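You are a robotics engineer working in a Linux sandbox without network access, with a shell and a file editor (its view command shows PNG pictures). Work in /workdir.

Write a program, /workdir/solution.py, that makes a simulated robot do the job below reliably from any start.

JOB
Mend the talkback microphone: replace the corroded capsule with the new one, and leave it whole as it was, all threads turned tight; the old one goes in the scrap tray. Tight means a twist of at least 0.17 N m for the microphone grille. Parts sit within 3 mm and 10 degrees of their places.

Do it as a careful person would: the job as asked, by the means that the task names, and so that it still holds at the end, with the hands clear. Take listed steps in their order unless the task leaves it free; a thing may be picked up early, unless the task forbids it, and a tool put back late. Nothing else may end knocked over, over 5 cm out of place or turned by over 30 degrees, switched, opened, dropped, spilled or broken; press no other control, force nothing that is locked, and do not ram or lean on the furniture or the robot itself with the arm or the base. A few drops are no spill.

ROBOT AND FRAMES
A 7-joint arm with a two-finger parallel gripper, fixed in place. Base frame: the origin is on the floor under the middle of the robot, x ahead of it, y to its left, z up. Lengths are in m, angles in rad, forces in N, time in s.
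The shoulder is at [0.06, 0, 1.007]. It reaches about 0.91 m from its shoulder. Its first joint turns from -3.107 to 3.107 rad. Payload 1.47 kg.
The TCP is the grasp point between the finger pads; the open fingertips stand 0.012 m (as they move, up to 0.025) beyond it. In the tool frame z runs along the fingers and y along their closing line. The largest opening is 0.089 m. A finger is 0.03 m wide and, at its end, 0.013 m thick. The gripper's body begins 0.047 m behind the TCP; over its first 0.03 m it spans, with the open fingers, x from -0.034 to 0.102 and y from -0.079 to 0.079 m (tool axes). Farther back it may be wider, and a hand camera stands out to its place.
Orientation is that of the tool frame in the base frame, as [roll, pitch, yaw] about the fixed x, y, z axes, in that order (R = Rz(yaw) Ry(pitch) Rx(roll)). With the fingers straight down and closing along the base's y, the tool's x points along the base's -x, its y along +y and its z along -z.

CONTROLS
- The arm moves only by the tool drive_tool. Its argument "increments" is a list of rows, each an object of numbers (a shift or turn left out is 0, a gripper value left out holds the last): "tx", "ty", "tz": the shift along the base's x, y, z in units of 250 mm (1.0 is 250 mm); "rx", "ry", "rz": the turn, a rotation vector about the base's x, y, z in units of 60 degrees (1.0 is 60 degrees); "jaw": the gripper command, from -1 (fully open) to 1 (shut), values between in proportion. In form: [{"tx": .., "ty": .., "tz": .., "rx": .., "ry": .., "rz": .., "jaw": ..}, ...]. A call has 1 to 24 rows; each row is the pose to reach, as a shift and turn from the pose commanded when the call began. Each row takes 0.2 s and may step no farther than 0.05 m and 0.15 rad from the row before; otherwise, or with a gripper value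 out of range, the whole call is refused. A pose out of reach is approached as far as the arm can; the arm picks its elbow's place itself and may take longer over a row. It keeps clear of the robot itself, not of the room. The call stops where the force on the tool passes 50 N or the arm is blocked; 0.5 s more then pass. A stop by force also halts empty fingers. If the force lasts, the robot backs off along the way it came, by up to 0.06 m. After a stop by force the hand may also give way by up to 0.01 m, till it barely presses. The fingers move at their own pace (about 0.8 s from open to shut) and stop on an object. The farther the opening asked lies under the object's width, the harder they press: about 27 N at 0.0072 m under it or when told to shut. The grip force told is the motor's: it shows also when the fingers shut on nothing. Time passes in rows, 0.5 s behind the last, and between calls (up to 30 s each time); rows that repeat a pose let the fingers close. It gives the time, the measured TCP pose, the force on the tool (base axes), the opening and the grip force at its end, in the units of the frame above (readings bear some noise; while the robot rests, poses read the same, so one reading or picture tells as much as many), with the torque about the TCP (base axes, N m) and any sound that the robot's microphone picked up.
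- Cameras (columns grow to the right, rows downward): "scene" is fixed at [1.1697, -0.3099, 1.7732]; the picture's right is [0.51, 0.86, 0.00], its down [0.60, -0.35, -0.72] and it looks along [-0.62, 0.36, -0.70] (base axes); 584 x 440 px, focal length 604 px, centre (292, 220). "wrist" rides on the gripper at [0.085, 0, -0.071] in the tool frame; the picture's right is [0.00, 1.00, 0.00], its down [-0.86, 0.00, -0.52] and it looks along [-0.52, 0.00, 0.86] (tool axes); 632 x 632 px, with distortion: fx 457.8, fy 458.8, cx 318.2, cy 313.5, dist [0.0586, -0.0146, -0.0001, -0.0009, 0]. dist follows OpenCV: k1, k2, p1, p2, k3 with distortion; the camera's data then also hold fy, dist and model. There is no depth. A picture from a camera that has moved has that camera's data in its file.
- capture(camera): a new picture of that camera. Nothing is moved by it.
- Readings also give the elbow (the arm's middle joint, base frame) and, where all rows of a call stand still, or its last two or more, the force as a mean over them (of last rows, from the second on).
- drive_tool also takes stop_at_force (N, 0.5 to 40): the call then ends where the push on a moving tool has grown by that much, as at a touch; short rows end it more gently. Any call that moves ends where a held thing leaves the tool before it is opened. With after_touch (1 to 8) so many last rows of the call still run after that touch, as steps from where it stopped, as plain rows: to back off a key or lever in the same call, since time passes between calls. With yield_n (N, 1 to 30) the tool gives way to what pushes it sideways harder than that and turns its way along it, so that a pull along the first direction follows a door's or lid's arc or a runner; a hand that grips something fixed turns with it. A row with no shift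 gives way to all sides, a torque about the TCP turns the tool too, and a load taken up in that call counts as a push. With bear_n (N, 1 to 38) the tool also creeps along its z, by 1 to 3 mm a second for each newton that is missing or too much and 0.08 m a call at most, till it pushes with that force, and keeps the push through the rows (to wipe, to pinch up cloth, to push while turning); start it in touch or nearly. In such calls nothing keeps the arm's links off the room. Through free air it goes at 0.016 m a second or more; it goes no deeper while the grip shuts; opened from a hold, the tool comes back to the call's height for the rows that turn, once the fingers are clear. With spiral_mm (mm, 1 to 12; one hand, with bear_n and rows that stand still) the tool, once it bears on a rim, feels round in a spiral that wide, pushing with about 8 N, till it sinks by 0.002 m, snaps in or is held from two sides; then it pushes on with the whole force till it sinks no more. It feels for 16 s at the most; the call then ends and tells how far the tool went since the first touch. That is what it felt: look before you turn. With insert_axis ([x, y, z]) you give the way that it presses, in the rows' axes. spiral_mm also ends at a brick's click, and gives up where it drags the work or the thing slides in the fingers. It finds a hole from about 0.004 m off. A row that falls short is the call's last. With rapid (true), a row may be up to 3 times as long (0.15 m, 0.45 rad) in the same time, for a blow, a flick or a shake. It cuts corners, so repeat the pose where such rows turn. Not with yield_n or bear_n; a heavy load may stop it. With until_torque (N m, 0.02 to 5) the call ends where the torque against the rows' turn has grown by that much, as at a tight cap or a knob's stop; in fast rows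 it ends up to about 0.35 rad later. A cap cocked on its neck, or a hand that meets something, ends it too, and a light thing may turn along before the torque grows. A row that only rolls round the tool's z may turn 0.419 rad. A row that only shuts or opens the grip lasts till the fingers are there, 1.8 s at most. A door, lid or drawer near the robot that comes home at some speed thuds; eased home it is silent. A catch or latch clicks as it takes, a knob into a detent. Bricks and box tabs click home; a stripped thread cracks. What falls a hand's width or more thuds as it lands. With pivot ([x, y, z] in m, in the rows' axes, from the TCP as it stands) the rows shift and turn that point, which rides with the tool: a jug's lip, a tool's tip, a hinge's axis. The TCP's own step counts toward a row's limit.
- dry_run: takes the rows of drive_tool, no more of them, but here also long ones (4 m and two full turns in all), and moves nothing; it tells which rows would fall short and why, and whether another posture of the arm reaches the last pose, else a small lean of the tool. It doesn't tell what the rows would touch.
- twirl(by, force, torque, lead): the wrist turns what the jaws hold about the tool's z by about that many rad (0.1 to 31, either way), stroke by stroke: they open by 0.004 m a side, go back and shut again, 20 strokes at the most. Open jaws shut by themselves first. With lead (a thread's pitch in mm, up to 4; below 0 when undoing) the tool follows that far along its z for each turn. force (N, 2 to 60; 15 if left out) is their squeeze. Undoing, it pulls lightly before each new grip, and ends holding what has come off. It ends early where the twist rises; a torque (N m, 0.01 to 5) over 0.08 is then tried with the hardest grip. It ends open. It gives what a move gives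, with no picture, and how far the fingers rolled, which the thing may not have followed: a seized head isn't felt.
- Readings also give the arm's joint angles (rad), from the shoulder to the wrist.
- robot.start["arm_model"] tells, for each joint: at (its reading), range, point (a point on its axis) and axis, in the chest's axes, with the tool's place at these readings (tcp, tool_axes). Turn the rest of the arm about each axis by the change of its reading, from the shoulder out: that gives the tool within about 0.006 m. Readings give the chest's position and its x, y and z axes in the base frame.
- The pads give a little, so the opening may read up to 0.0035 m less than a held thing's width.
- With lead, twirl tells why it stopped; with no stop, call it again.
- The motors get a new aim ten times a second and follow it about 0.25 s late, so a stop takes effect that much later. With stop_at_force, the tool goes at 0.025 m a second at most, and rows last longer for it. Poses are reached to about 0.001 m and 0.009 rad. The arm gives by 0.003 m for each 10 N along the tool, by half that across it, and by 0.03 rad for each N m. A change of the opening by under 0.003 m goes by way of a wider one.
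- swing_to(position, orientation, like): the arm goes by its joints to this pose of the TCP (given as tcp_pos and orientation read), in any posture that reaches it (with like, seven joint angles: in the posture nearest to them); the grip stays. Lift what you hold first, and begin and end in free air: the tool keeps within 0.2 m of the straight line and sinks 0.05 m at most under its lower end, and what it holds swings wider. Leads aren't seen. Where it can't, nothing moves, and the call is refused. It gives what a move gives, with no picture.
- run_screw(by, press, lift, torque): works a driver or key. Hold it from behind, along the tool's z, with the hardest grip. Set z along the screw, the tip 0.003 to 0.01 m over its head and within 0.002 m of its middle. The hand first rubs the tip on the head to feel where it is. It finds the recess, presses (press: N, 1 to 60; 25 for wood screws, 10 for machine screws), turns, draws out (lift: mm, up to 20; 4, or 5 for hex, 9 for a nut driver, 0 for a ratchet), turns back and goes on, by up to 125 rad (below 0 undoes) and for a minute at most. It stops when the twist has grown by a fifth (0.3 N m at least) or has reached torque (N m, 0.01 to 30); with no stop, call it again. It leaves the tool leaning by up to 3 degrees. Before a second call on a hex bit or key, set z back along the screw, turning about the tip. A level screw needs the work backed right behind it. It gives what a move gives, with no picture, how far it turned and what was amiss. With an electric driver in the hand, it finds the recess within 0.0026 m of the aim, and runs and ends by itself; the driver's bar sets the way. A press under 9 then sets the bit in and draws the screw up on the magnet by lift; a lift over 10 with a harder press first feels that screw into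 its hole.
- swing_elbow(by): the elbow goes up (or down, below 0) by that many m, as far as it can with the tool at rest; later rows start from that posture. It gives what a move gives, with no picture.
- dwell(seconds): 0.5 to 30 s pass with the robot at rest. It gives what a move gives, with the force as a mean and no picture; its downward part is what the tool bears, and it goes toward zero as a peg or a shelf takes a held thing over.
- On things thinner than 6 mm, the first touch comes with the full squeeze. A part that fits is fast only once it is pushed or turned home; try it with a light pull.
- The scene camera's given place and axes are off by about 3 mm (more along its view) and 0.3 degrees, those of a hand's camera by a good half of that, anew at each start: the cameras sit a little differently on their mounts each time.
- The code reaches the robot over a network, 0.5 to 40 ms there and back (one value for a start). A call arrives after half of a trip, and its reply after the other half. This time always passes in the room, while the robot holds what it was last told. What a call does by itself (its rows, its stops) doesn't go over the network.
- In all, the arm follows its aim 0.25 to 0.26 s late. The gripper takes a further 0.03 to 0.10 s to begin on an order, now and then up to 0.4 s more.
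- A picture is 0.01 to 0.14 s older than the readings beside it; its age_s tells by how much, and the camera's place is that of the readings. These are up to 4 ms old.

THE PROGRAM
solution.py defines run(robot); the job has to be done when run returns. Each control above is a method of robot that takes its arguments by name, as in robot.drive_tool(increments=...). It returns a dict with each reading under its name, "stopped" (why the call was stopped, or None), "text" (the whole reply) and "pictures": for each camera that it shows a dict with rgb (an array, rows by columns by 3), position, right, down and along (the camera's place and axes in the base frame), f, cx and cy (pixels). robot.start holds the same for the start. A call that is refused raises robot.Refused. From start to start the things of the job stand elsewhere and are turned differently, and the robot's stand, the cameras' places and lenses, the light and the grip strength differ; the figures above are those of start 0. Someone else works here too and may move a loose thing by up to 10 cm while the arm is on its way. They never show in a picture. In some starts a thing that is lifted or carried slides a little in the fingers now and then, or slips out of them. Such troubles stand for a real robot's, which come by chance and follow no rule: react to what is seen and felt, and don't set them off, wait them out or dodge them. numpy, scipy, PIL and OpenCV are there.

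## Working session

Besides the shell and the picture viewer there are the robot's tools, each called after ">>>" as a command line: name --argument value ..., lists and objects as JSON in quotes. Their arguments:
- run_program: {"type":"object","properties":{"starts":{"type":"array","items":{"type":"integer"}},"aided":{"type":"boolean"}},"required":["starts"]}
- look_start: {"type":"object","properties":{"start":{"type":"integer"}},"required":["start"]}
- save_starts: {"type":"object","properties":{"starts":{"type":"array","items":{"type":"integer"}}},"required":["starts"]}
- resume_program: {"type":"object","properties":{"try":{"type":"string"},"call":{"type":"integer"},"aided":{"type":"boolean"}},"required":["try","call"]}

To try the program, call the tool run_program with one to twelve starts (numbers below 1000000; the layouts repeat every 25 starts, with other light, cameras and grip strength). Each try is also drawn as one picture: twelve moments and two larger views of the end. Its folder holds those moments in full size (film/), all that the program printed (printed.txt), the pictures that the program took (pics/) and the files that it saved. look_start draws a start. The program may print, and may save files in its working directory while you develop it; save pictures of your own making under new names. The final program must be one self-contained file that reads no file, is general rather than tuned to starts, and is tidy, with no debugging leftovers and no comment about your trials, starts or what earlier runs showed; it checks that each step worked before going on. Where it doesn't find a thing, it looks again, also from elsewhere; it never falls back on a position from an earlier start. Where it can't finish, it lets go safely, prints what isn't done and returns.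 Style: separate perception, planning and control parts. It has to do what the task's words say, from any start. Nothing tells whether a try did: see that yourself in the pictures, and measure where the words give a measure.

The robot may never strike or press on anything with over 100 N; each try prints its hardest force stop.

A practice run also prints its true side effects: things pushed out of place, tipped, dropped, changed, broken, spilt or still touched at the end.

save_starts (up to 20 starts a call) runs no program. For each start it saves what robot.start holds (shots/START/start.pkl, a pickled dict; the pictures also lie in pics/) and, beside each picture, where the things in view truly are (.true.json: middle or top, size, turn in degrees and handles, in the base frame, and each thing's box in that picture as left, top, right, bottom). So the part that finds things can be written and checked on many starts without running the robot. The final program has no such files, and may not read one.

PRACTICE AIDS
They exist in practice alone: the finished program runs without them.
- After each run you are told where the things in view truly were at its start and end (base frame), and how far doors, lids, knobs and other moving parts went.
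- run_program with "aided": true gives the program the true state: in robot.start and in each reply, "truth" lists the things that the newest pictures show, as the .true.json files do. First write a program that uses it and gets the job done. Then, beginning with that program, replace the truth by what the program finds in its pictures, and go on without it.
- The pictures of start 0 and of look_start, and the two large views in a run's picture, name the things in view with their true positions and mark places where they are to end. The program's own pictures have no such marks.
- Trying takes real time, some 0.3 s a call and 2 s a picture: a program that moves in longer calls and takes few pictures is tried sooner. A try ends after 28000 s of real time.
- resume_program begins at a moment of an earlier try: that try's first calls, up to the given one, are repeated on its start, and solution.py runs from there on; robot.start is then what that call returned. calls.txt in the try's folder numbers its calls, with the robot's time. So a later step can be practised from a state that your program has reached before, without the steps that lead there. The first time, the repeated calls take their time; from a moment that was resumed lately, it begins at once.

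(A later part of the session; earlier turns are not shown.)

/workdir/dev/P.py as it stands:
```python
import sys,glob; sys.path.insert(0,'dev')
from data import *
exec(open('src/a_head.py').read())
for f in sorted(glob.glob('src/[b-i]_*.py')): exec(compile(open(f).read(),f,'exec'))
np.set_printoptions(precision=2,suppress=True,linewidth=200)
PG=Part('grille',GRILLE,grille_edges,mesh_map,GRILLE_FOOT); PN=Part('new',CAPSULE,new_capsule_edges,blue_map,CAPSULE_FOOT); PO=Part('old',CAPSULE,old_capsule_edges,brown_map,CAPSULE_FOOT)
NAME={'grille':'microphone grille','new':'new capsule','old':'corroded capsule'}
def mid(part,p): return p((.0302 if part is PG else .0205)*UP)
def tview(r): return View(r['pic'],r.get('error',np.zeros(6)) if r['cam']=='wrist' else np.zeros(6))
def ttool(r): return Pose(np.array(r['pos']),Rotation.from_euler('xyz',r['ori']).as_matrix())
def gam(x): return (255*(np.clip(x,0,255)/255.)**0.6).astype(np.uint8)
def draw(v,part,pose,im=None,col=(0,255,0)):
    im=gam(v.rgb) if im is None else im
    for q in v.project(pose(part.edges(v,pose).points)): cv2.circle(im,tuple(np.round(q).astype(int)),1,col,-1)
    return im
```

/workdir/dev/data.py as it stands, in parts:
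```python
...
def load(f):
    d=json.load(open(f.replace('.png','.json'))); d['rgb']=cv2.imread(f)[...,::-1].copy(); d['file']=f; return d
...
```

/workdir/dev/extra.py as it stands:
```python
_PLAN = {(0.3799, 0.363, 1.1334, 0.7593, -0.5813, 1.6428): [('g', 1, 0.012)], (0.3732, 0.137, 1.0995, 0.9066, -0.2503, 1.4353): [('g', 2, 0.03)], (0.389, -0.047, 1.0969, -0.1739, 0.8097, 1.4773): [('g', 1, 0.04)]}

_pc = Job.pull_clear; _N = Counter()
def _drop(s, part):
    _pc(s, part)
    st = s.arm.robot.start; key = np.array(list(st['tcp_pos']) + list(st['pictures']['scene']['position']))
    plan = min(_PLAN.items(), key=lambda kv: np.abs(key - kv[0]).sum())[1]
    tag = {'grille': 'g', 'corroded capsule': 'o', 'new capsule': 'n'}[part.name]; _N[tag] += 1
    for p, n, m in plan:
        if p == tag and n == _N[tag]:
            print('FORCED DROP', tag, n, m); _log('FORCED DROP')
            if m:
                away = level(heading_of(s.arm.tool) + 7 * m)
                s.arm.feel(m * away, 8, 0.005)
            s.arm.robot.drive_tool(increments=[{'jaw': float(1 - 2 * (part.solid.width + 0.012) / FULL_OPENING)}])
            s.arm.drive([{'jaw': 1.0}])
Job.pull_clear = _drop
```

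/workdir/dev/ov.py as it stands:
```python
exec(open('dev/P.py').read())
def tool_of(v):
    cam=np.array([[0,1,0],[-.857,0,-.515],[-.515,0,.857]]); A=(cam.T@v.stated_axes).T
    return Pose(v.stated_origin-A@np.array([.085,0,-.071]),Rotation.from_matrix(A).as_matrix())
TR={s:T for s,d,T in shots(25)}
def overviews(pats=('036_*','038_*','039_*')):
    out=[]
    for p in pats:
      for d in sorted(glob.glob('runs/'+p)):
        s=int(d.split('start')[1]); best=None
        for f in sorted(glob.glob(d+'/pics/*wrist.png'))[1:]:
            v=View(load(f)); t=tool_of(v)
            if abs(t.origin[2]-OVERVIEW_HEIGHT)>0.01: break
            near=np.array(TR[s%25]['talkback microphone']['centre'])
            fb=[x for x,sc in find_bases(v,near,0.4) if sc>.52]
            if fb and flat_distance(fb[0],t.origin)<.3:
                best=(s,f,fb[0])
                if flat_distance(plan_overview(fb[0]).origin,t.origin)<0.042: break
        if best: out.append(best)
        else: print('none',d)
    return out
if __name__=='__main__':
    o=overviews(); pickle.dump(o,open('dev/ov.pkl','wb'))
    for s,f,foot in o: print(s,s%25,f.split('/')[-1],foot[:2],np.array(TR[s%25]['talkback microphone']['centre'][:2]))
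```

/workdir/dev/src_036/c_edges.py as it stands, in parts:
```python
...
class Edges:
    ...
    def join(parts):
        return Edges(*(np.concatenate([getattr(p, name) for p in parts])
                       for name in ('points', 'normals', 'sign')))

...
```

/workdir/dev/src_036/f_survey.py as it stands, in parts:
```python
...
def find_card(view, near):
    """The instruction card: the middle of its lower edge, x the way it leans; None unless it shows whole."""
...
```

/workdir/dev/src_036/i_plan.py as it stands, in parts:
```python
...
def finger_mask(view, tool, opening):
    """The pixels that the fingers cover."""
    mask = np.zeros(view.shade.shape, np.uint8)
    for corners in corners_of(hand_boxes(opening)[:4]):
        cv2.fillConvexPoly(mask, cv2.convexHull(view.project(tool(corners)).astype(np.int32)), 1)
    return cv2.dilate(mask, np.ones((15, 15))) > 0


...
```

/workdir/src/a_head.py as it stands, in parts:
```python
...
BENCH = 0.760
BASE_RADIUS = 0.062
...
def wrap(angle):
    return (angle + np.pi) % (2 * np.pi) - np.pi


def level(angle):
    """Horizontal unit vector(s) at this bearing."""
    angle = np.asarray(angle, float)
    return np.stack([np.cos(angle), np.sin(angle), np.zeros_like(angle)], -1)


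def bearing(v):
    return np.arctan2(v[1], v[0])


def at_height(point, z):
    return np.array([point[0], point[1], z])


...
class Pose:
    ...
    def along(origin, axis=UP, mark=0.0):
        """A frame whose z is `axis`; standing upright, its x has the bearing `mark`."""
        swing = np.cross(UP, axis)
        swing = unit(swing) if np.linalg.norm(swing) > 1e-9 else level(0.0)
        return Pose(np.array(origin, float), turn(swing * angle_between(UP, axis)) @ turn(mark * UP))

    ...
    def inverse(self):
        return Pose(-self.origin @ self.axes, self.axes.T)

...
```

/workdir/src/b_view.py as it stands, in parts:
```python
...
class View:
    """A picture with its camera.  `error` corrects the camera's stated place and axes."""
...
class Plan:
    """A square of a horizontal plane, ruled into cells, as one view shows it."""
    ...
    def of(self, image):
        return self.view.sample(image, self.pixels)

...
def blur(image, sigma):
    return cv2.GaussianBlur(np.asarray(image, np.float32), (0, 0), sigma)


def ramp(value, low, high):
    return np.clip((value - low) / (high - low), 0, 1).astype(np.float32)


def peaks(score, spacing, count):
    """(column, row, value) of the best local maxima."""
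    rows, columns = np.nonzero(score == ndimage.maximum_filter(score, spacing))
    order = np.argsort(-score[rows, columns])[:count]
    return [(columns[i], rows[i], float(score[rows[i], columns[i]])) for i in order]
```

View /workdir/dev/s.png

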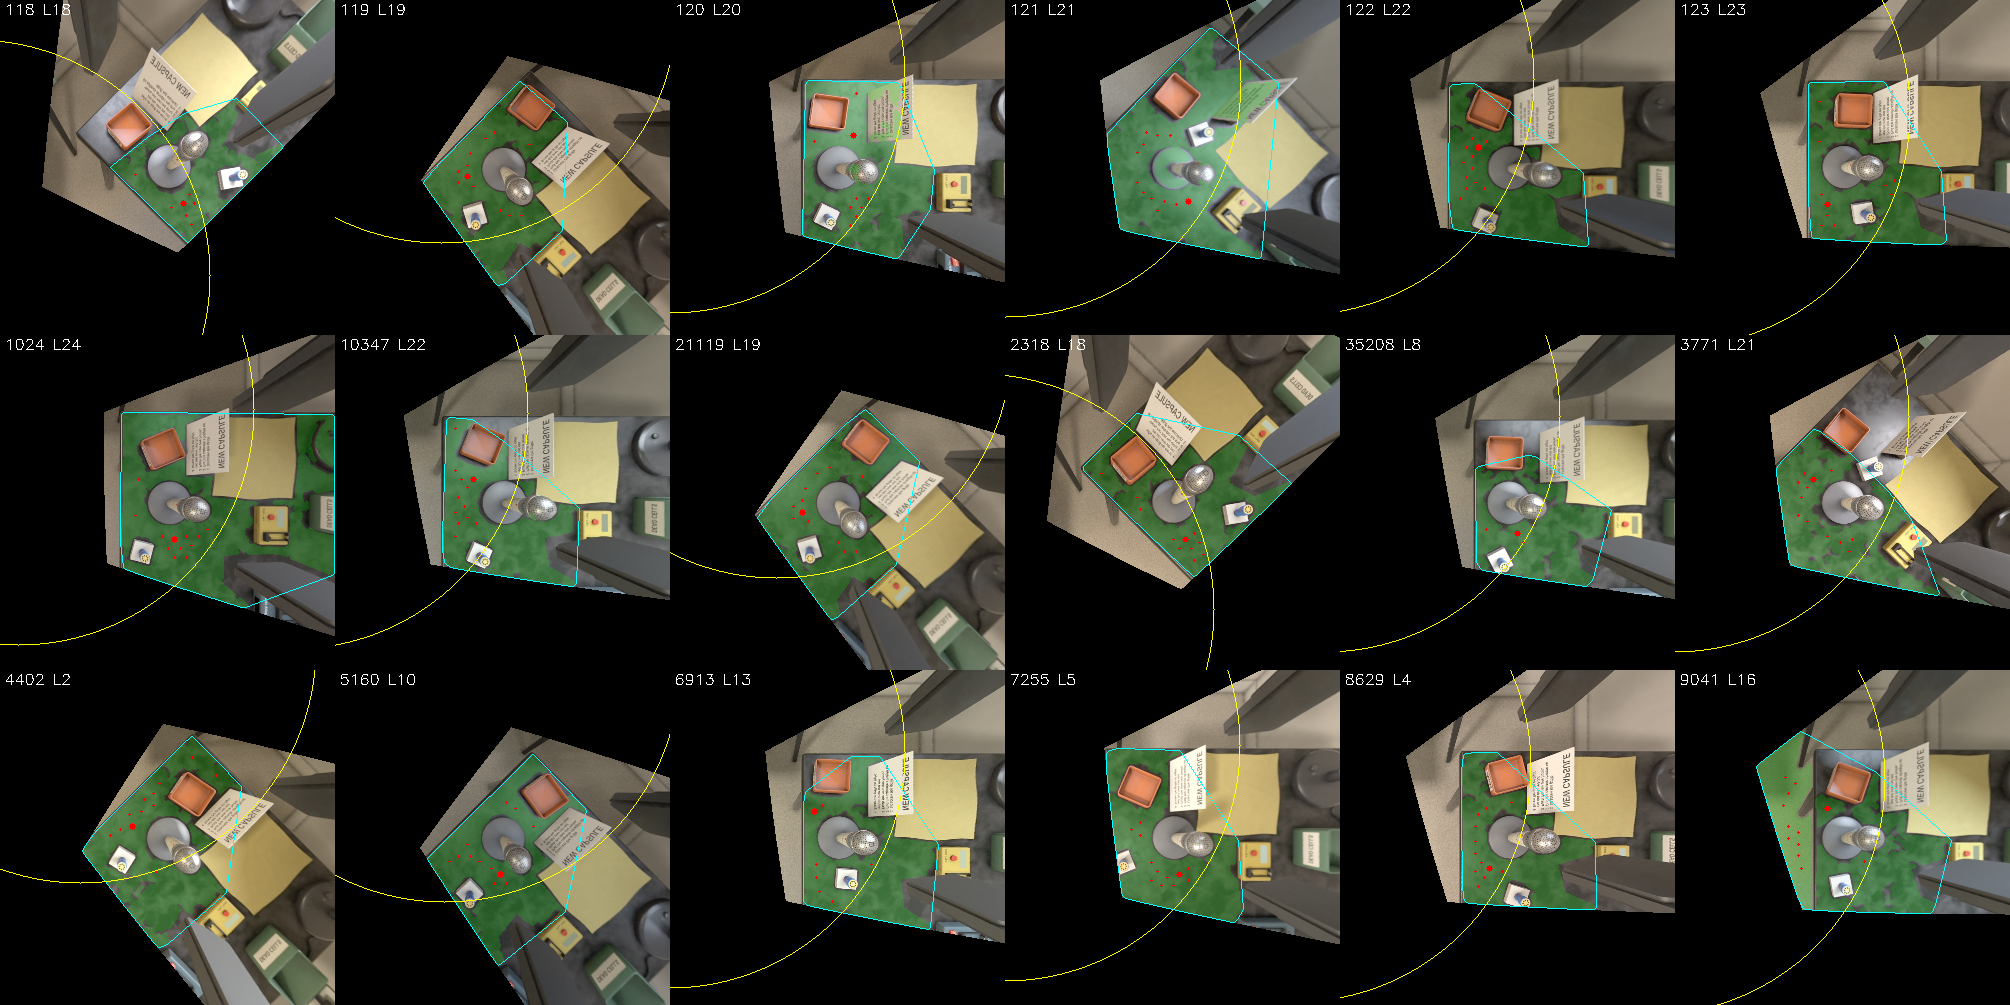

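```bash
cd /workdir; cat runs/039_start3771/printed.txt | head -30; wc -l runs/039_start3771/calls.txt; ls runs/040_start3771 runs/041_start3771 runs/042_start3771; cat runs/041_start3771/printed.txt | head -30; cat dev/tr.sh; cat dev/hook.py; cat dev/mkdrop.py
```

```text
Trouble: the part slipped out of the fingers
Trouble: there is no clear way
Trouble: there is no clear way
Trouble: there is no clear way
Trouble: a move was refused: row 1 steps farther than a row can; nothing moved
Trouble: there is no clear way
Trouble: there is no clear way
Not done: the grille is not screwed on tight.
391 runs/039_start3771/calls.txt
runs/040_start3771:
calls.txt
film
film.png
log.pkl
pics
printed.txt
solution.py
trace.txt

runs/041_start3771:
calls.txt
film
film.png
printed.txt
solution.py

runs/042_start3771:
calls.txt
film
film.png
printed.txt
solution.py
tcp [0.48 0.19 0.84] roll_of 0.62 arm.roll 0.62 lean -0.00 joints [-0.13  0.79  0.9   1.6   2.46 -1.1  -0.1 ] elbow [0.2935, 0.0123, 1.1908]
[]
0.6 would fall short: row 11, 12, 13 (row 11: joint 6 at its end (1 is at the shoulder); short by 0.005 m and 0.0 rad; another posture of the arm reaches the last pose)
1.5 would fall short: row 13, 14, 15 (row 13: joint 6 at its end (1 is at the shoulder); short by 0.008 m and 0.052 rad; another posture of the arm reaches the last pose)
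2.5 would fall short: row 20, 21, 22, 23 (row 20: joint 6 at its end (1 is at the shoulder); short by 0.009 m and 0.122 rad; another posture of the arm reaches the last pose)
3.5 would fall short: row 14, 15, 16 (row 14: joint 6 at its end (1 is at the shoulder); short by 0.008 m and 0.175 rad; another posture of the arm reaches the last pose)
4.5 would fall short: row 16, 17, 18, 19, 20 (row 16: joint 6, 7 at its end (1 is at the shoulder); short by 0.007 m and 0.227 rad; another posture of the arm reaches the last pose)
5.6 would fall short: row 12, 13, 14, 15, 16, 17 (row 12: joint 6, 7 at its end (1 is at the shoulder); short by 0.008 m and 0.367 rad; another posture of the arm reaches the last pose)
#!/bin/bash
sed 's/drive_tool/dt/; s/stop_at_force/saf/; s/the force on the tool changed.*/force/; s/ \[[-0-9. ]*\]  / /; s/ cal \[.*//; s/ lean -\?0.0[01]//; s/stopped in //' runs/$1/trace.txt | grep -v '^ > sight\|^ > measure_held' | cut -c1-${W:-170}


# ---- DEV HOOK ----
import time as _t, pickle as _pk, traceback as _tb
_LOG = open('trace.txt', 'w', buffering=1); _REC = []; _S = dict(truth={}, job=None)
_NAME = {'grille': 'microphone grille', 'new capsule': 'new capsule', 'corroded capsule': 'corroded capsule'}
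np.set_printoptions(precision=1, suppress=True, linewidth=200)
def _log(*a): print(*a, file=_LOG)
def _mid(part, p): return p((.0302 if part.solid is GRILLE else .0205) * UP)
def _err(part, p):
    t = _S['truth'].get(_NAME[part.name])
    if p is None: return 'None'
    s = 'at %s tilt %.1f' % (np.round(p.origin * 1000), np.degrees(p.tilt))
    if t: s += ' err %s tilt* %s dyaw %.0f' % (1000 * (_mid(part, p) - t['centre']), t.get('tilt'), np.degrees(wrap(bearing(p.axes[:, 0]) - np.radians(t['yaw'] - 90))))
    return s
class _Spy:
    def __init__(s, r): s.r = r; s.start = r.start; s.Refused = r.Refused
    def __getattr__(s, n):
        def f(**kw):
            out = getattr(s.r, n)(**kw)
            if n == 'capture':
                a = _S['job'].arm; _S['truth'] = {t['name']: t for t in out.get('truth') or []}
                _REC.append(dict(label=_S.get('step'), cam=kw['camera'], pos=a.tool.origin, ori=a.reading['orientation'], width=a.opening, truth=out.get('truth'), error=_S['job'].hand.eyes.calibration.error))
                _pk.dump(_REC, open('log.pkl', 'wb')); _log('   pic', len(_REC) + 1)
            elif n == 'dry_run':
                if 'fall short' in out['text']: _log('   dry', out['text'][:300])
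            elif n != 'dwell' or out.get('heard') or out['stopped']:
                tool = Pose(np.array(out['tcp_pos']), Rotation.from_euler('xyz', out['orientation']).as_matrix())
                _log('   %.0f' % out['time'], n, len(kw.get('increments', [])), {k: v for k, v in kw.items() if k != 'increments'} or '', np.round(tool.origin * 1000, 1), 'roll %.2f lean %.2f' % (roll_of(tool), lean_of(tool)), 'F', out['force'], 'Tz', out['wrist_torque'][2], 'w', out['gripper_width'], np.array(out['joint angles'][:6]) if len(kw.get('increments', [])) > 3 else '', out.get('heard') or '', (out['stopped'] or '')[:75])
            return out
        return f
def _wrap(cls, name, after=None, top=False):
    f = getattr(cls, name)
    def g(self, *a, **k):
        _log(('== ' if top else ' > ') + name, *[x.name for x in a if isinstance(x, Part)])
        if top: _S['step'] = name; _S.setdefault('steps', []).append(name)
        try: r = f(self, *a, **k)
        except Trouble as e:
            _log(' ! ', name, e); raise
        if after: _log(' < ' + name, after(self, r, *a))
        return r
    g.__name__ = name; setattr(cls, name, g)
for _n in ('survey', 'take_off', 'scrap', 'plug_in', 'put_on', 'screw_tight', 'stand_up'): _wrap(Job, _n, top=True)
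_wrap(Scout, 'search', lambda s, r, p: _err(p, p.pose), top=True)
_wrap(Scout, 'confirm', lambda s, r, p: _err(p, p.pose))
_wrap(Scout, 'inspect', lambda s, r, p, n: _err(p, p.pose))
_wrap(Scout, 'measure_new', lambda s, r: _err(s.world.new, s.world.new.pose))
def _foot(s, r, *a):
    t = _S['truth'].get('talkback microphone'); w = s.world
    return '%s %s' % (np.round(w.foot[:2] * 1000, 1), '' if not t else 'err %s' % (1000 * (w.foot - t['centre'])[:2])) + (' sock %s %.1f' % (1000 * (w.socket.origin - w.foot)[:2], np.degrees(bearing(w.socket.axes[:, 0]))) if w.socket else '') + ' cal %s' % (1000 * s.eyes.calibration.error)
for _n in ('sight_microphone', 'calibrate', 'measure_socket', 'sight_socket'): _wrap(Scout, _n, _foot)
_wrap(Job, 'measure_held', lambda s, r, v: 'held %s %s ' % (1000 * s.hand.held.origin, 100 * s.hand.held.axis) + _err(s.hand.part, s.arm.tool * s.hand.held))
_wrap(Job, 'nip_up', lambda s, r: _S.__setitem__('turned', round(s.turned_in, 1)))
_wrench = Arm.wrench
def _w(s, *a):
    r = _wrench(s, *a); _log('   wrench', r[0], '%.3f' % r[1][2]); _S['T'] = r[1][2]; return r
Arm.wrench = _w
#EXTRA
def run(robot):
    t0 = _t.process_time(); spy = _Spy(robot); job = _S['job'] = Job(spy)
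    try: job.run()
    except Exception: print(_tb.format_exc()[-900:])
    print(' '.join(s[:5] for s in _S['steps']), 'T %.2f' % _S.get('T', 0), 'turned', _S.get('turned'), 'sim %.0f cpu %.0f pics %d' % (job.arm.reading['time'], _t.process_time() - t0, len(_REC)))
"""usage: mkdrop.py start:part:nth:mode ...   (part g/o/n; nth lift of that part; mode 0 still, 1 after a sideways move)"""
import sys,pickle,numpy as np
T={}
for a in sys.argv[1:]:
    s,p,n,m=a.split(':'); d=pickle.load(open(f'shots/{s}/start.pkl','rb'))
    T.setdefault(tuple(np.round(list(d['tcp_pos'])+list(d['pictures']['scene']['position']),4).tolist()),[]).append((p,int(n),float(m)))
open('dev/extra.py','w').write('_PLAN = %r\n'%T+'''
_pc = Job.pull_clear; _N = Counter()
def _drop(s, part):
    _pc(s, part)
    st = s.arm.robot.start; key = np.array(list(st['tcp_pos']) + list(st['pictures']['scene']['position']))
    plan = min(_PLAN.items(), key=lambda kv: np.abs(key - kv[0]).sum())[1]
    tag = {'grille': 'g', 'corroded capsule': 'o', 'new capsule': 'n'}[part.name]; _N[tag] += 1
    for p, n, m in plan:
        if p == tag and n == _N[tag]:
            print('FORCED DROP', tag, n, m); _log('FORCED DROP')
            if m:
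                away = level(heading_of(s.arm.tool) + 7 * m)
                s.arm.feel(m * away, 8, 0.005)
            s.arm.robot.drive_tool(increments=[{'jaw': float(1 - 2 * (part.solid.width + 0.012) / FULL_OPENING)}])
            s.arm.drive([{'jaw': 1.0}])
Job.pull_clear = _drop
''')
```

```bash
cd /workdir; W=210 dev/tr.sh 040_start3771 | grep -v '^   pic' | sed -n 1,75p; cat runs/042_start3771/printed.txt; grep -n 'farther' runs/039_start3771/calls.txt | cut -c1-600
```

```text
== survey
   1 dt 1  [ 431.5 -167.6 1097.3] roll 0.42 F [0.2, 0.8, -0.4] Tz -0.01 w 0.0889   
   8 swing_to 0 {'position': [0.45432645951815875, 0.15368620986348755, 1.1], 'like': [0.37163349550467856, 0.1, 0.0, 1.6, 0.0, 1.5, -2.5415926535897935], 'orientation': [3.141592653589793, 0.0, 2.9132261490944
   10 swing_to 0 {'position': [0.4781454881968962, 0.21010265909400697, 1.1], 'like': [0.46561611039516393, 0.1, 0.0, 1.6, 0.0, 1.5, -2.5415926535897935], 'orientation': [3.141592653589793, 0.0, 3.0072087639849
 > calibrate
   18 dt 15  [ 565.5  250.4 1100.2] roll 4.15 lean -0.20 F [-0.3, 0.0, -0.1] Tz 0.02 w 0.0889 
   23 dt 22 {'saf': 8} [565.8 250.8 991.8] roll 4.14 lean -0.20 F [0.0, -0.1, 0.2] Tz 0.02 w 0.0889 
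   25 dt 9 {'saf': 8} [566.  251.4 948.4] roll 4.14 lean -0.20 F [0.7, 0.9, -0.2] Tz -0.03 w 0.0889 
 < sight_microphone [563.9 256.8] err [-2.1 -1.2]
   33 dt 22  [565.  256.6 949.2] roll 1.60 lean -0.04 F [0.0, 1.6, -0.2] Tz -0.03 w 0.0889 
   35 dt 6  [564.7 256.7 949.5] roll 0.92 F [-0.3, -0.1, 0.4] Tz -0.01 w 0.0889 
   36 dt 1 {'saf': 8} [563.5 257.1 949.4] roll 0.92 F [0.7, 0.1, -0.1] Tz 0.0 w 0.0889   
 < sight_microphone [566.9 258.9] err [0.9 0.9]
 < calibrate [565.4 257.8] err [-0.6 -0.2]
== take_off grille
   38 dt 2  [565.  257.7 949.6] roll 0.92 F [-0.3, -0.6, -0.4] Tz 0.01 w 0.0889   
   39 dt 1 {'saf': 8} [565.  257.7 949.5] roll 0.92 F [-0.4, -1.0, 0.9] Tz 0.01 w 0.0889   
 < sight_microphone [565.4 257.6] err [-0.6 -0.4]
   41 dt 1  [565.7 257.7 949.8] roll 0.92 F [1.0, 0.7, -0.1] Tz 0.01 w 0.0649   
   43 dt 5  [565.2 257.3 949.2] roll 0.55 F [0.0, 0.2, 0.4] Tz -0.01 w 0.0649 
   44 dt 2 {'saf': 8} [565.5 257.7 941.6] roll 0.55 F [-0.3, 0.0, -1.6] Tz -0.02 w 0.0649   
   46 dt 10 {'saf': 6} [565.1 257.9 895.4] roll 0.55 F [0.6, 0.5, 0.1] Tz -0.01 w 0.0649 
   48 dt 1  [565.7 257.7 895.7] roll 0.55 F [2.2, -1.2, 0.0] Tz 0.08 w 0.0495   
   49 dt 3 {'bear_n': 6} [565.7 257.7 895.7] roll 0.55 F [-0.9, -2.4, 6.7] Tz 0.04 w 0.0495   
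   53 dt 13 {'until_torque': 0.6, 'bear_n': 6} [566.2 257.8 895.6] roll 5.73 F [-0.3, -2.9, 8.7] Tz -0.06 w 0.0482 
   54 dt 1  [566.1 257.8 895.5] roll 5.73 F [-0.7, -0.8, -0.2] Tz 0.01 w 0.0652   
   57 dt 13  [564.8 257.6 890.5] roll 0.55 F [0.0, 0.1, 0.0] Tz 0.03 w 0.0652 
   58 dt 1  [565.7 258.1 895.9] roll 0.55 F [0.7, 0.6, 0.8] Tz -0.01 w 0.0652   
   59 dt 1  [565.7 258.  895.7] roll 0.55 F [-0.8, -0.1, -1.0] Tz 0.01 w 0.0652   
   60 dt 1  [565.5 257.1 897.1] roll 0.55 F [-0.4, -0.4, 2.7] Tz -0.05 w 0.0487   
   61 dt 3 {'bear_n': 6} [565.5 257.1 897. ] roll 0.55 F [-1.4, -1.2, 6.0] Tz -0.05 w 0.0487   
   65 dt 13 {'until_torque': 0.2, 'bear_n': 6} [565.3 257.7 897.9] roll 5.73 F [-3.2, -2.2, 6.7] Tz -0.03 w 0.0487 
   66 dt 1  [565.3 257.7 897.9] roll 5.73 F [0.5, 0.4, 0.0] Tz 0.0 w 0.0657   
   70 dt 13  [564.9 257.2 893.7] roll 0.55 F [-0.1, 0.5, -0.1] Tz 0.02 w 0.0657 
   70 dt 1  [565.2 257.5 894.9] roll 0.55 F [0.0, -0.2, 0.1] Tz 0.0 w 0.0657   
   72 dt 1  [565.6 257.3 895.3] roll 0.55 F [2.4, -1.2, 1.7] Tz 0.0 w 0.0494   
   73 dt 3 {'bear_n': 6} [565.7 257.3 895.3] roll 0.55 F [0.1, -2.2, 6.3] Tz 0.0 w 0.0494   
   76 dt 13 {'until_torque': 0.2, 'bear_n': 6} [565.  257.6 896.2] roll 5.74 F [-2.5, -4.0, 7.1] Tz -0.02 w 0.0494 
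   78 dt 1  [564.9 257.7 896.1] roll 5.74 F [-0.3, 0.0, -0.2] Tz -0.02 w 0.065   
   81 dt 13  [564.7 257.3 891.8] roll 0.55 F [-0.7, 0.6, 0.0] Tz 0.0 w 0.065 
   82 dt 1  [565.2 257.8 896.3] roll 0.56 F [0.7, -0.4, 0.4] Tz -0.03 w 0.065   
   83 dt 1  [565.8 257.9 896.8] roll 0.55 F [1.7, -1.7, 2.7] Tz 0.04 w 0.0497   
   84 dt 3 {'bear_n': 6} [565.8 257.9 896.8] roll 0.55 F [-0.7, -2.6, 6.8] Tz 0.01 w 0.0497   
   88 dt 13 {'until_torque': 0.2, 'bear_n': 6} [565.8 258.1 897.3] roll 5.73 F [1.0, -2.7, 6.4] Tz -0.02 w 0.0497 
   88 dt 1  [565.5 257.9 897.3] roll 5.73 F [2.6, -1.2, 2.2] Tz -0.01 w 0.0497   
   90 dt 6 {'saf': 8} [565.  257.8 907. ] roll 5.73 F [-0.5, 0.6, -0.8] Tz 0.01 w 0.0492 
   wrench [ 0.1 -0.2 -0.1] -0.015
   95 dt 10 {'saf': 8} [565.1 258.3 947.8] roll 5.74 F [0.7, 1.2, -0.2] Tz 0.04 w 0.0492 
   100 dt 22  [524.9 223.2 968.1] roll 3.39 F [-0.4, -0.6, 0.3] Tz -0.02 w 0.0487 
   105 dt 22  [479.8 189.1 967.1] roll 0.80 F [-0.5, -0.3, 0.0] Tz 0.0 w 0.0487 
   110 dt 22 {'saf': 8} [481.2 187.  859.8] roll 0.80 F [-0.1, 0.4, -0.4] Tz -0.01 w 0.0487 
   112 dt 6 {'saf': 8} [481.1 186.9 830.9] roll 0.80 F [0.2, -0.1, -0.8] Tz -0.03 w 0.0487 
   112 dt 1  [480.7 188.3 830.6] roll 0.80 F [0.0, -0.4, -0.5] Tz -0.02 w 0.0487   
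   116 dt 20 {'saf': 3} [480.4 188.6 800.3] roll 0.80 F [0.9, -0.1, 1.3] Tz 0.03 w 0.0487 row 17: force
   117 dt 1  [480.3 188.6 800.3] roll 0.80 F [0.4, -0.7, 0.5] Tz 0.04 w 0.0689   
   120 dt 10 {'saf': 9} [481.4 188.5 851.3] roll 0.80 F [-0.3, 0.5, -0.2] Tz -0.01 w 0.0689 
 > confirm grille
 < confirm at [480. 188. 760.] tilt 0.7 err [ 0.6 -0.3  0.4] tilt* 0 dyaw 131
== scrap corroded capsule
   126 dt 10  [567.   56.5 949.8] roll 0.76 F [-0.4, 0.4, -0.2] Tz 0.0 w 0.0689 
   126 dt 1 {'saf': 8} [567.5  57.3 950.2] roll 0.76 F [0.7, 0.3, -0.3] Tz 0.0 w 0.0689   
   131 dt 1  [567.5  57.3 950.2] roll 0.76 F [-0.2, -0.1, -0.1] Tz -0.02 w 0.0489   
   134 dt 13  [565.1 256.8 948.2] roll 1.80 F [1.0, -0.2, 0.7] Tz -0.01 w 0.0489 
   135 dt 2 {'saf': 8} [565.1 259.  944.5] roll 1.80 F [0.4, -0.8, 0.3] Tz 0.03 w 0.0489   
 > confirm corroded capsule
 < sight_microphone [565.2 257.7] err [-0.8 -0.3]
 < confirm at [566. 258. 857.] tilt 0.1 err [-0.4  0.1 -0. ] tilt* 0 dyaw 128
   140 dt 10 {'saf': 6} [565.9 257.7 901. ] roll 1.80 F [0.0, 0.2, 0.8] Tz -0.01 w 0.0489 
   141 dt 1  [566.  258.  899.3] roll 1.80 F [0.9, -0.3, 0.7] Tz 0.0 w 0.0489   
   142 dt 1  [565.7 257.8 899.3] roll 1.80 F [-0.8, -1.0, 1.4] Tz -0.03 w 0.0264   
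   144 dt 6 {'saf': 20} [565.8 258.3 912.3] roll 1.80 F [-0.6, -0.6, -0.2] Tz 0.01 w 0.0264 [ 0.3  0.4  0.2  1.7 -0.1  1.1] pop 
   wrench [ 0.1  0.1 -0.2] 0.035
   148 dt 10 {'saf': 8} [566.4 258.6 952.3] roll 1.80 F [0.4, -1.1, -0.6] Tz 0.01 w 0.0264 
   151 dt 12  [572.2  53.6 952.9] roll 1.81 F [0.6, -0.5, -0.4] Tz 0.0 w 0.0264 
   152 dt 1 {'saf': 8} [572.1  53.8 949.6] roll 1.81 F [-0.3, 0.4, 0.1] Tz -0.04 w 0.0264   
would fall short: row 13 (row 13: joint 5, 6 at its end (1 is at the shoulder); short by 0.017 m and 0.0 rad; another posture of the arm reaches the last pose)
None [0.48 0.19 1.08] [ 0.3   0.58  0.28  0.92  2.98 -1.66 -0.53] 0.0001
None [0.39 0.15 1.1 ] [ 0.65 -0.39 -0.18  2.04 -0.07  1.49 -2.47] 0.0001
time: 387.6
tcp_pos: [0.391, 0.1511, 1.1001]
orientation: [3.141, 0.0, 2.965]
force: [0.4, -0.3, -0.6]
wrist_torque: [0.0, 0.0, 0.0]
gripper_width: 0.0001
grip_force: 20.2
joint angles: [0.654, -0.387, -0.178, 2.035, -0.066, 1.489, -2.471]
elbow: [0.0142, -0.0482, 1.2971]
chest position: [0.0, 0.0, 
```

```bash
cd /workdir; W=190 dev/tr.sh 040_start3771 | grep -v '^   pic' | grep -n '^==\| ! ' ; python3 - <<'E'
import re
L=open('/workdir/runs/039_start3771/calls.txt').read().split('\n')
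for l in L[300:392]: print(l[:150])
E
```

```text
1:== survey
15:== take_off grille
59:== scrap corroded capsule
86:== plug_in new capsule
137:== put_on grille
170:== screw_tight grille
301 449.6 s dwell
302 452.1 s drive_tool
303 452.1 s dry_run
304 452.2 s dry_run
305 452.2 s dry_run
306 452.2 s dry_run
307 457.1 s drive_tool
308 458.1 s drive_tool
309 463.0 s drive_tool
310 465.3 s drive_tool
311 466.3 s dwell
312 467.4 s dwell
313 467.4 s capture
314 469.4 s dry_run
315 469.5 s dry_run
316 469.5 s dry_run
317 469.5 s dry_run
318 469.6 s dry_run
319 469.7 s dry_run
320 470.4 s drive_tool
321 470.5 s dry_run
322 474.0 s drive_tool
323 479.0 s drive_tool
324 480.5 s drive_tool
325 484.4 s drive_tool
326 485.6 s drive_tool
327 488.1 s drive_tool
328 489.1 s dwell
329 490.1 s dwell
330 490.1 s capture
331 492.7 s drive_tool
332 492.7 s dry_run
333 493.8 s drive_tool
334 494.7 s drive_tool
335 495.7 s dwell
336 496.7 s dwell
337 496.7 s capture
338 500.7 s drive_tool
339 501.4 s drive_tool
340 503.0 s drive_tool
341 504.7 s drive_tool
342 505.7 s dwell
343 506.7 s dwell
344 509.2 s drive_tool
345 509.3 s dry_run
346 509.3 s dry_run
347 509.4 s dry_run
348 509.4 s dry_run
349 509.4 s dry_run
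350 512.3 s drive_tool
351 512.4 s dry_run
352 513.3 s drive_tool
353 517.2 s drive_tool
354 517.9 s drive_tool
355 521.8 s drive_tool
356 522.9 s drive_tool
357 525.4 s drive_tool
358 526.5 s dwell
359 527.5 s dwell
360 527.5 s capture
361 530.4 s drive_tool
362 530.4 s dry_run
363 531.3 s drive_tool
364 532.2 s drive_tool
365 533.2 s dwell
366 533.2 s capture
367 537.2 s drive_tool
368 537.9 s drive_tool
369 539.5 s drive_tool
370 541.3 s drive_tool
371 542.3 s dwell
372 543.3 s dwell
373 545.8 s drive_tool
374 545.9 s dry_run
375 545.9 s dry_run
376 546.0 s dry_run
377 546.0 s dry_run
378 546.0 s dry_run
379 548.9 s drive_tool
380 549.0 s dry_run
381 549.9 s drive_tool
382 553.8 s drive_tool
383 557.7 s drive_tool
384 558.6 s drive_tool
385 561.1 s drive_tool
386 562.1 s dwell
387 563.1 s dwell
388 563.1 s capture
389 565.5 s drive_tool
390 568.4 s drive_tool
391 570.1 s drive_tool
```

```bash
cd /workdir; cat > dev/te.py <<'E'
import sys,time
exec(open('dev/ov.py').read().split("if __name__")[0])
O=pickle.load(open('dev/ov.pkl','rb'))
def straight_edges(plan, layers, seen, centre):
    slopes=[np.gradient(blur(l,0.8)) for l in layers]
    offsets=np.arange(BASE_RADIUS-0.01,0.3,plan.cell); along=np.arange(-0.36,0.36,0.006)
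    angles=np.radians(np.arange(0,360,1.0))
    dy,dx=slopes[0]
    field=np.dstack([dx*seen,dy*seen]).astype(np.float32)
    out=[]
    for a in angles:
        n,t=level(a)[:2],level(a+np.pi/2)[:2]
        cells=((centre-plan.corner)[:2]+offsets[:,None,None]*n+along[:,None]*t)/plan.cell
        g=cv2.remap(field,cells.astype(np.float32),None,cv2.INTER_LINEAR)
        across,side=np.abs(g@n),np.abs(g@t)
        out.append((ramp(across,0.02,0.06)*(across>3*side)).sum(1)*0.006)
    out=np.array(out)
    return [(angles[r],offsets[c],v) for c,r,v in peaks(out.astype(np.float32),15,5)]
for s,f,foot in O:
    v=View(load(f)); t=tool_of(v)
    plan=Plan(v,at_height(foot,BENCH),0.5,0.003)
    seen=plan.seen&(plan.of(finger_mask(v,t,.089).astype(np.float32))==0)
    seen=ndimage.binary_erosion(seen,iterations=3)
    t0=time.time()
    L=straight_edges(plan,[plan.of(blur(v.shade,1.2))],seen,at_height(foot,BENCH))
    card=find_card(v,foot); m=bearing(card.axes[:,0]) if card else np.nan
    cx=card.inverse()(at_height(foot,BENCH)) if card else np.full(3,np.nan)
    print(s,'card %4.0f mic@ %.3f %.3f |'%(np.degrees(m),cx[0],cx[1]),' | '.join('%4.0f d%.3f L%.2f'%(np.degrees(wrap(a-m)),d,l) for a,d,l in L))
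E
python3 dev/te.py
```

```text
100 card   -1 mic@ -0.039 0.132 |  -89 d0.247 L0.45 | -179 d0.157 L0.37 |  -96 d0.208 L0.28 |    2 d0.127 L0.22 |    1 d0.163 L0.22
101 card   -0 mic@ -0.084 0.135 | -180 d0.115 L0.49 |  -90 d0.253 L0.40 |    1 d0.223 L0.23 |    5 d0.076 L0.19 |  -75 d0.055 L0.19
102 card   45 mic@ -0.029 0.160 |  -90 d0.277 L0.44 | -180 d0.169 L0.36 |  -78 d0.058 L0.25 |    1 d0.115 L0.22 | -104 d0.202 L0.22
103 card   -1 mic@ -0.067 0.139 | -179 d0.127 L0.48 |  -87 d0.250 L0.40 |  -92 d0.220 L0.23 |  -74 d0.052 L0.20 |    3 d0.196 L0.19
104 card   -0 mic@ -0.054 0.142 | -180 d0.145 L0.47 |  -87 d0.256 L0.41 |    0 d0.202 L0.27 |   -1 d0.205 L0.27 | -139 d0.283 L0.22
105 card   -0 mic@ 0.010 0.152 |  -88 d0.259 L0.43 |    5 d0.298 L0.27 |    7 d0.070 L0.24 |  -70 d0.061 L0.24 |   -1 d0.073 L0.24
106 card   -0 mic@ -0.054 0.114 | -180 d0.145 L0.46 |  -90 d0.223 L0.45 |  -93 d0.196 L0.31 |   84 d0.061 L0.22 |   -2 d0.061 L0.19
107 card   -0 mic@ -0.033 0.155 |  -90 d0.271 L0.43 | -180 d0.166 L0.33 |  -93 d0.238 L0.27 |    1 d0.118 L0.25 |  -76 d0.058 L0.23
108 card   -1 mic@ -0.099 0.134 | -179 d0.103 L0.49 |  -89 d0.253 L0.40 |  -97 d0.205 L0.26 |    3 d0.232 L0.22 |  -91 d0.061 L0.20
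109 card   -0 mic@ -0.060 0.141 | -180 d0.139 L0.46 |  -90 d0.256 L0.44 |    2 d0.148 L0.23 |    1 d0.184 L0.22 |    4 d0.052 L0.21
110 card   44 mic@ -0.075 0.129 | -178 d0.127 L0.49 |  -88 d0.244 L0.43 |    3 d0.064 L0.19 |   11 d0.052 L0.18 |    0 d0.205 L0.18
111 card   -1 mic@ -0.029 0.136 |  -89 d0.250 L0.45 | -180 d0.169 L0.28 |    1 d0.148 L0.21 |    0 d0.148 L0.20 |    2 d0.115 L0.19
112 card   -0 mic@ -0.115 0.132 | -179 d0.088 L0.49 |  -90 d0.250 L0.39 |    0 d0.259 L0.26 |   -1 d0.262 L0.26 |   -2 d0.121 L0.25
113 card   -1 mic@ -0.094 0.137 |  180 d0.109 L0.48 |  -89 d0.256 L0.40 |  -97 d0.214 L0.25 |    4 d0.226 L0.21 |   -2 d0.100 L0.20
114 card   -0 mic@ -0.049 0.133 | -180 d0.148 L0.49 |  -87 d0.244 L0.45 |   79 d0.067 L0.22 |   71 d0.109 L0.20 |   -2 d0.061 L0.18
115 card   45 mic@ -0.085 0.156 | -180 d0.118 L0.49 | -180 d0.115 L0.49 |  -89 d0.274 L0.38 |  -80 d0.058 L0.24 |    0 d0.082 L0.20
116 card   -1 mic@ -0.118 0.152 | -179 d0.085 L0.51 |  -89 d0.271 L0.37 |   -0 d0.268 L0.26 |    1 d0.265 L0.25 |  -81 d0.052 L0.24
117 card   -0 mic@ -0.033 0.148 |  -90 d0.262 L0.42 | -180 d0.166 L0.39 |    1 d0.121 L0.28 |    0 d0.157 L0.24 |  -97 d0.223 L0.24
118 card  -45 mic@ -0.075 0.153 | -180 d0.127 L0.49 |  -88 d0.265 L0.40 |  -78 d0.061 L0.23 |    3 d0.070 L0.21 |    9 d0.151 L0.20
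119 card   44 mic@ -0.051 0.147 | -179 d0.148 L0.44 |  -89 d0.265 L0.43 |    1 d0.175 L0.22 |   -4 d0.064 L0.21 |  163 d0.058 L0.21
120 card   -1 mic@ -0.091 0.147 | -178 d0.112 L0.48 |  -89 d0.259 L0.40 |    5 d0.079 L0.21 |    2 d0.220 L0.19 |   -2 d0.175 L0.19
121 card  nan mic@ nan nan |  nan d0.223 L0.41 |  nan d0.220 L0.41 |  nan d0.115 L0.26 |  nan d0.055 L0.25 |  nan d0.289 L0.20
122 card   -1 mic@ -0.019 0.141 | -179 d0.178 L0.49 |  -89 d0.256 L0.48 | -161 d0.052 L0.21 |   -1 d0.160 L0.21 | -138 d0.298 L0.20
123 card   -1 mic@ -0.091 0.145 | -178 d0.109 L0.51 |  -88 d0.262 L0.39 |  -76 d0.058 L0.25 |  -87 d0.130 L0.23 |  -94 d0.217 L0.22
1024 card   -0 mic@ -0.056 0.156 | -180 d0.145 L0.44 |  -86 d0.268 L0.34 |  -76 d0.064 L0.24 |    3 d0.142 L0.22 |    2 d0.181 L0.20
10347 card   -0 mic@ -0.018 0.143 |  -90 d0.253 L0.49 | -179 d0.187 L0.49 |  -96 d0.220 L0.27 |  -75 d0.052 L0.20 |  -67 d0.070 L0.19
21119 card   45 mic@ -0.046 0.147 | -180 d0.151 L0.44 |  -89 d0.265 L0.43 |   79 d0.061 L0.22 |    0 d0.172 L0.22 |  163 d0.061 L0.21
2318 card  -45 mic@ -0.076 0.154 | -180 d0.127 L0.49 |  -89 d0.271 L0.41 |   -4 d0.235 L0.26 |  -77 d0.061 L0.25 |   78 d0.064 L0.21
35208 card   -0 mic@ -0.096 0.134 | -180 d0.103 L0.49 |  -87 d0.247 L0.39 |  -73 d0.067 L0.20 |    8 d0.202 L0.20 | -106 d0.178 L0.19
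3771 card   44 mic@ 0.024 0.261 | -179 d0.226 L0.41 |  180 d0.220 L0.41 | -179 d0.223 L0.41 | -178 d0.226 L0.41 | -179 d0.220 L0.41
4402 card   45 mic@ -0.029 0.160 |  -90 d0.271 L0.44 | -180 d0.169 L0.39 |  -77 d0.058 L0.25 |    0 d0.151 L0.23 | -104 d0.202 L0.22
5160 card   45 mic@ -0.076 0.130 | -179 d0.124 L0.48 |  -90 d0.247 L0.42 |   -1 d0.079 L0.20 |    1 d0.208 L0.19 |   82 d0.061 L0.19
6913 card   -0 mic@ -0.090 0.137 | -180 d0.109 L0.49 |  -87 d0.250 L0.40 |  -95 d0.208 L0.24 |  -75 d0.058 L0.19 |    1 d0.223 L0.19
7255 card   -1 mic@ 0.008 0.152 |  -89 d0.268 L0.49 |  -89 d0.265 L0.49 |  -70 d0.058 L0.22 |    9 d0.298 L0.22 |   -1 d0.106 L0.21
8629 card   -0 mic@ -0.057 0.143 | -179 d0.148 L0.49 |  -90 d0.262 L0.45 |    2 d0.193 L0.26 |   -2 d0.205 L0.25 |  -77 d0.052 L0.24
9041 card   -0 mic@ -0.113 0.149 | -180 d0.088 L0.51 |  -90 d0.262 L0.34 |   -2 d0.265 L0.26 |    0 d0.259 L0.24 |  -79 d0.055 L0.23
```

```bash
cd /workdir; grep -n 'bench\.\|\.border\|\.top\b\|\.bare' src/*.py | grep -v '^src/f_survey'; cat dev/ed.py; cat build.py
```

```text
src/i_plan.py:321:    points, room, inland = bench.plan.points[cells], bench.room[cells], bench.inland[cells]
src/k_job.py:116:        """Goals that rest the part on a bare piece of the bench."""
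src/k_job.py:158:        """Unscrew the grille and stand it on the bench."""
def sub(f,*pairs):
    p='/workdir/src/'+f; s=open(p).read()
    for a,b in zip(pairs[::2],pairs[1::2]):
        assert s.count(a)==1,(f,s.count(a),a)
        s=s.replace(a,b)
    open(p,'w').write(s)
def between(f,a,b,new):
    p='/workdir/src/'+f; s=open(p).read(); i=s.index(a); j=s.index(b,i+1) if b else len(s)
    open(p,'w').write(s[:i]+new+s[j:])
import glob,sys
s=''.join(open(f).read() for f in sorted(glob.glob('/workdir/src/*.py')))
if len(sys.argv)>1:
    h=open('/workdir/dev/hook.py').read()
    if len(sys.argv)>2: h=h.replace('#EXTRA',open(sys.argv[2]).read())
    s+=h
compile(s,'solution.py','exec'); open('/workdir/solution.py','w').write(s); print(len(s.split('\n')),'lines')
```

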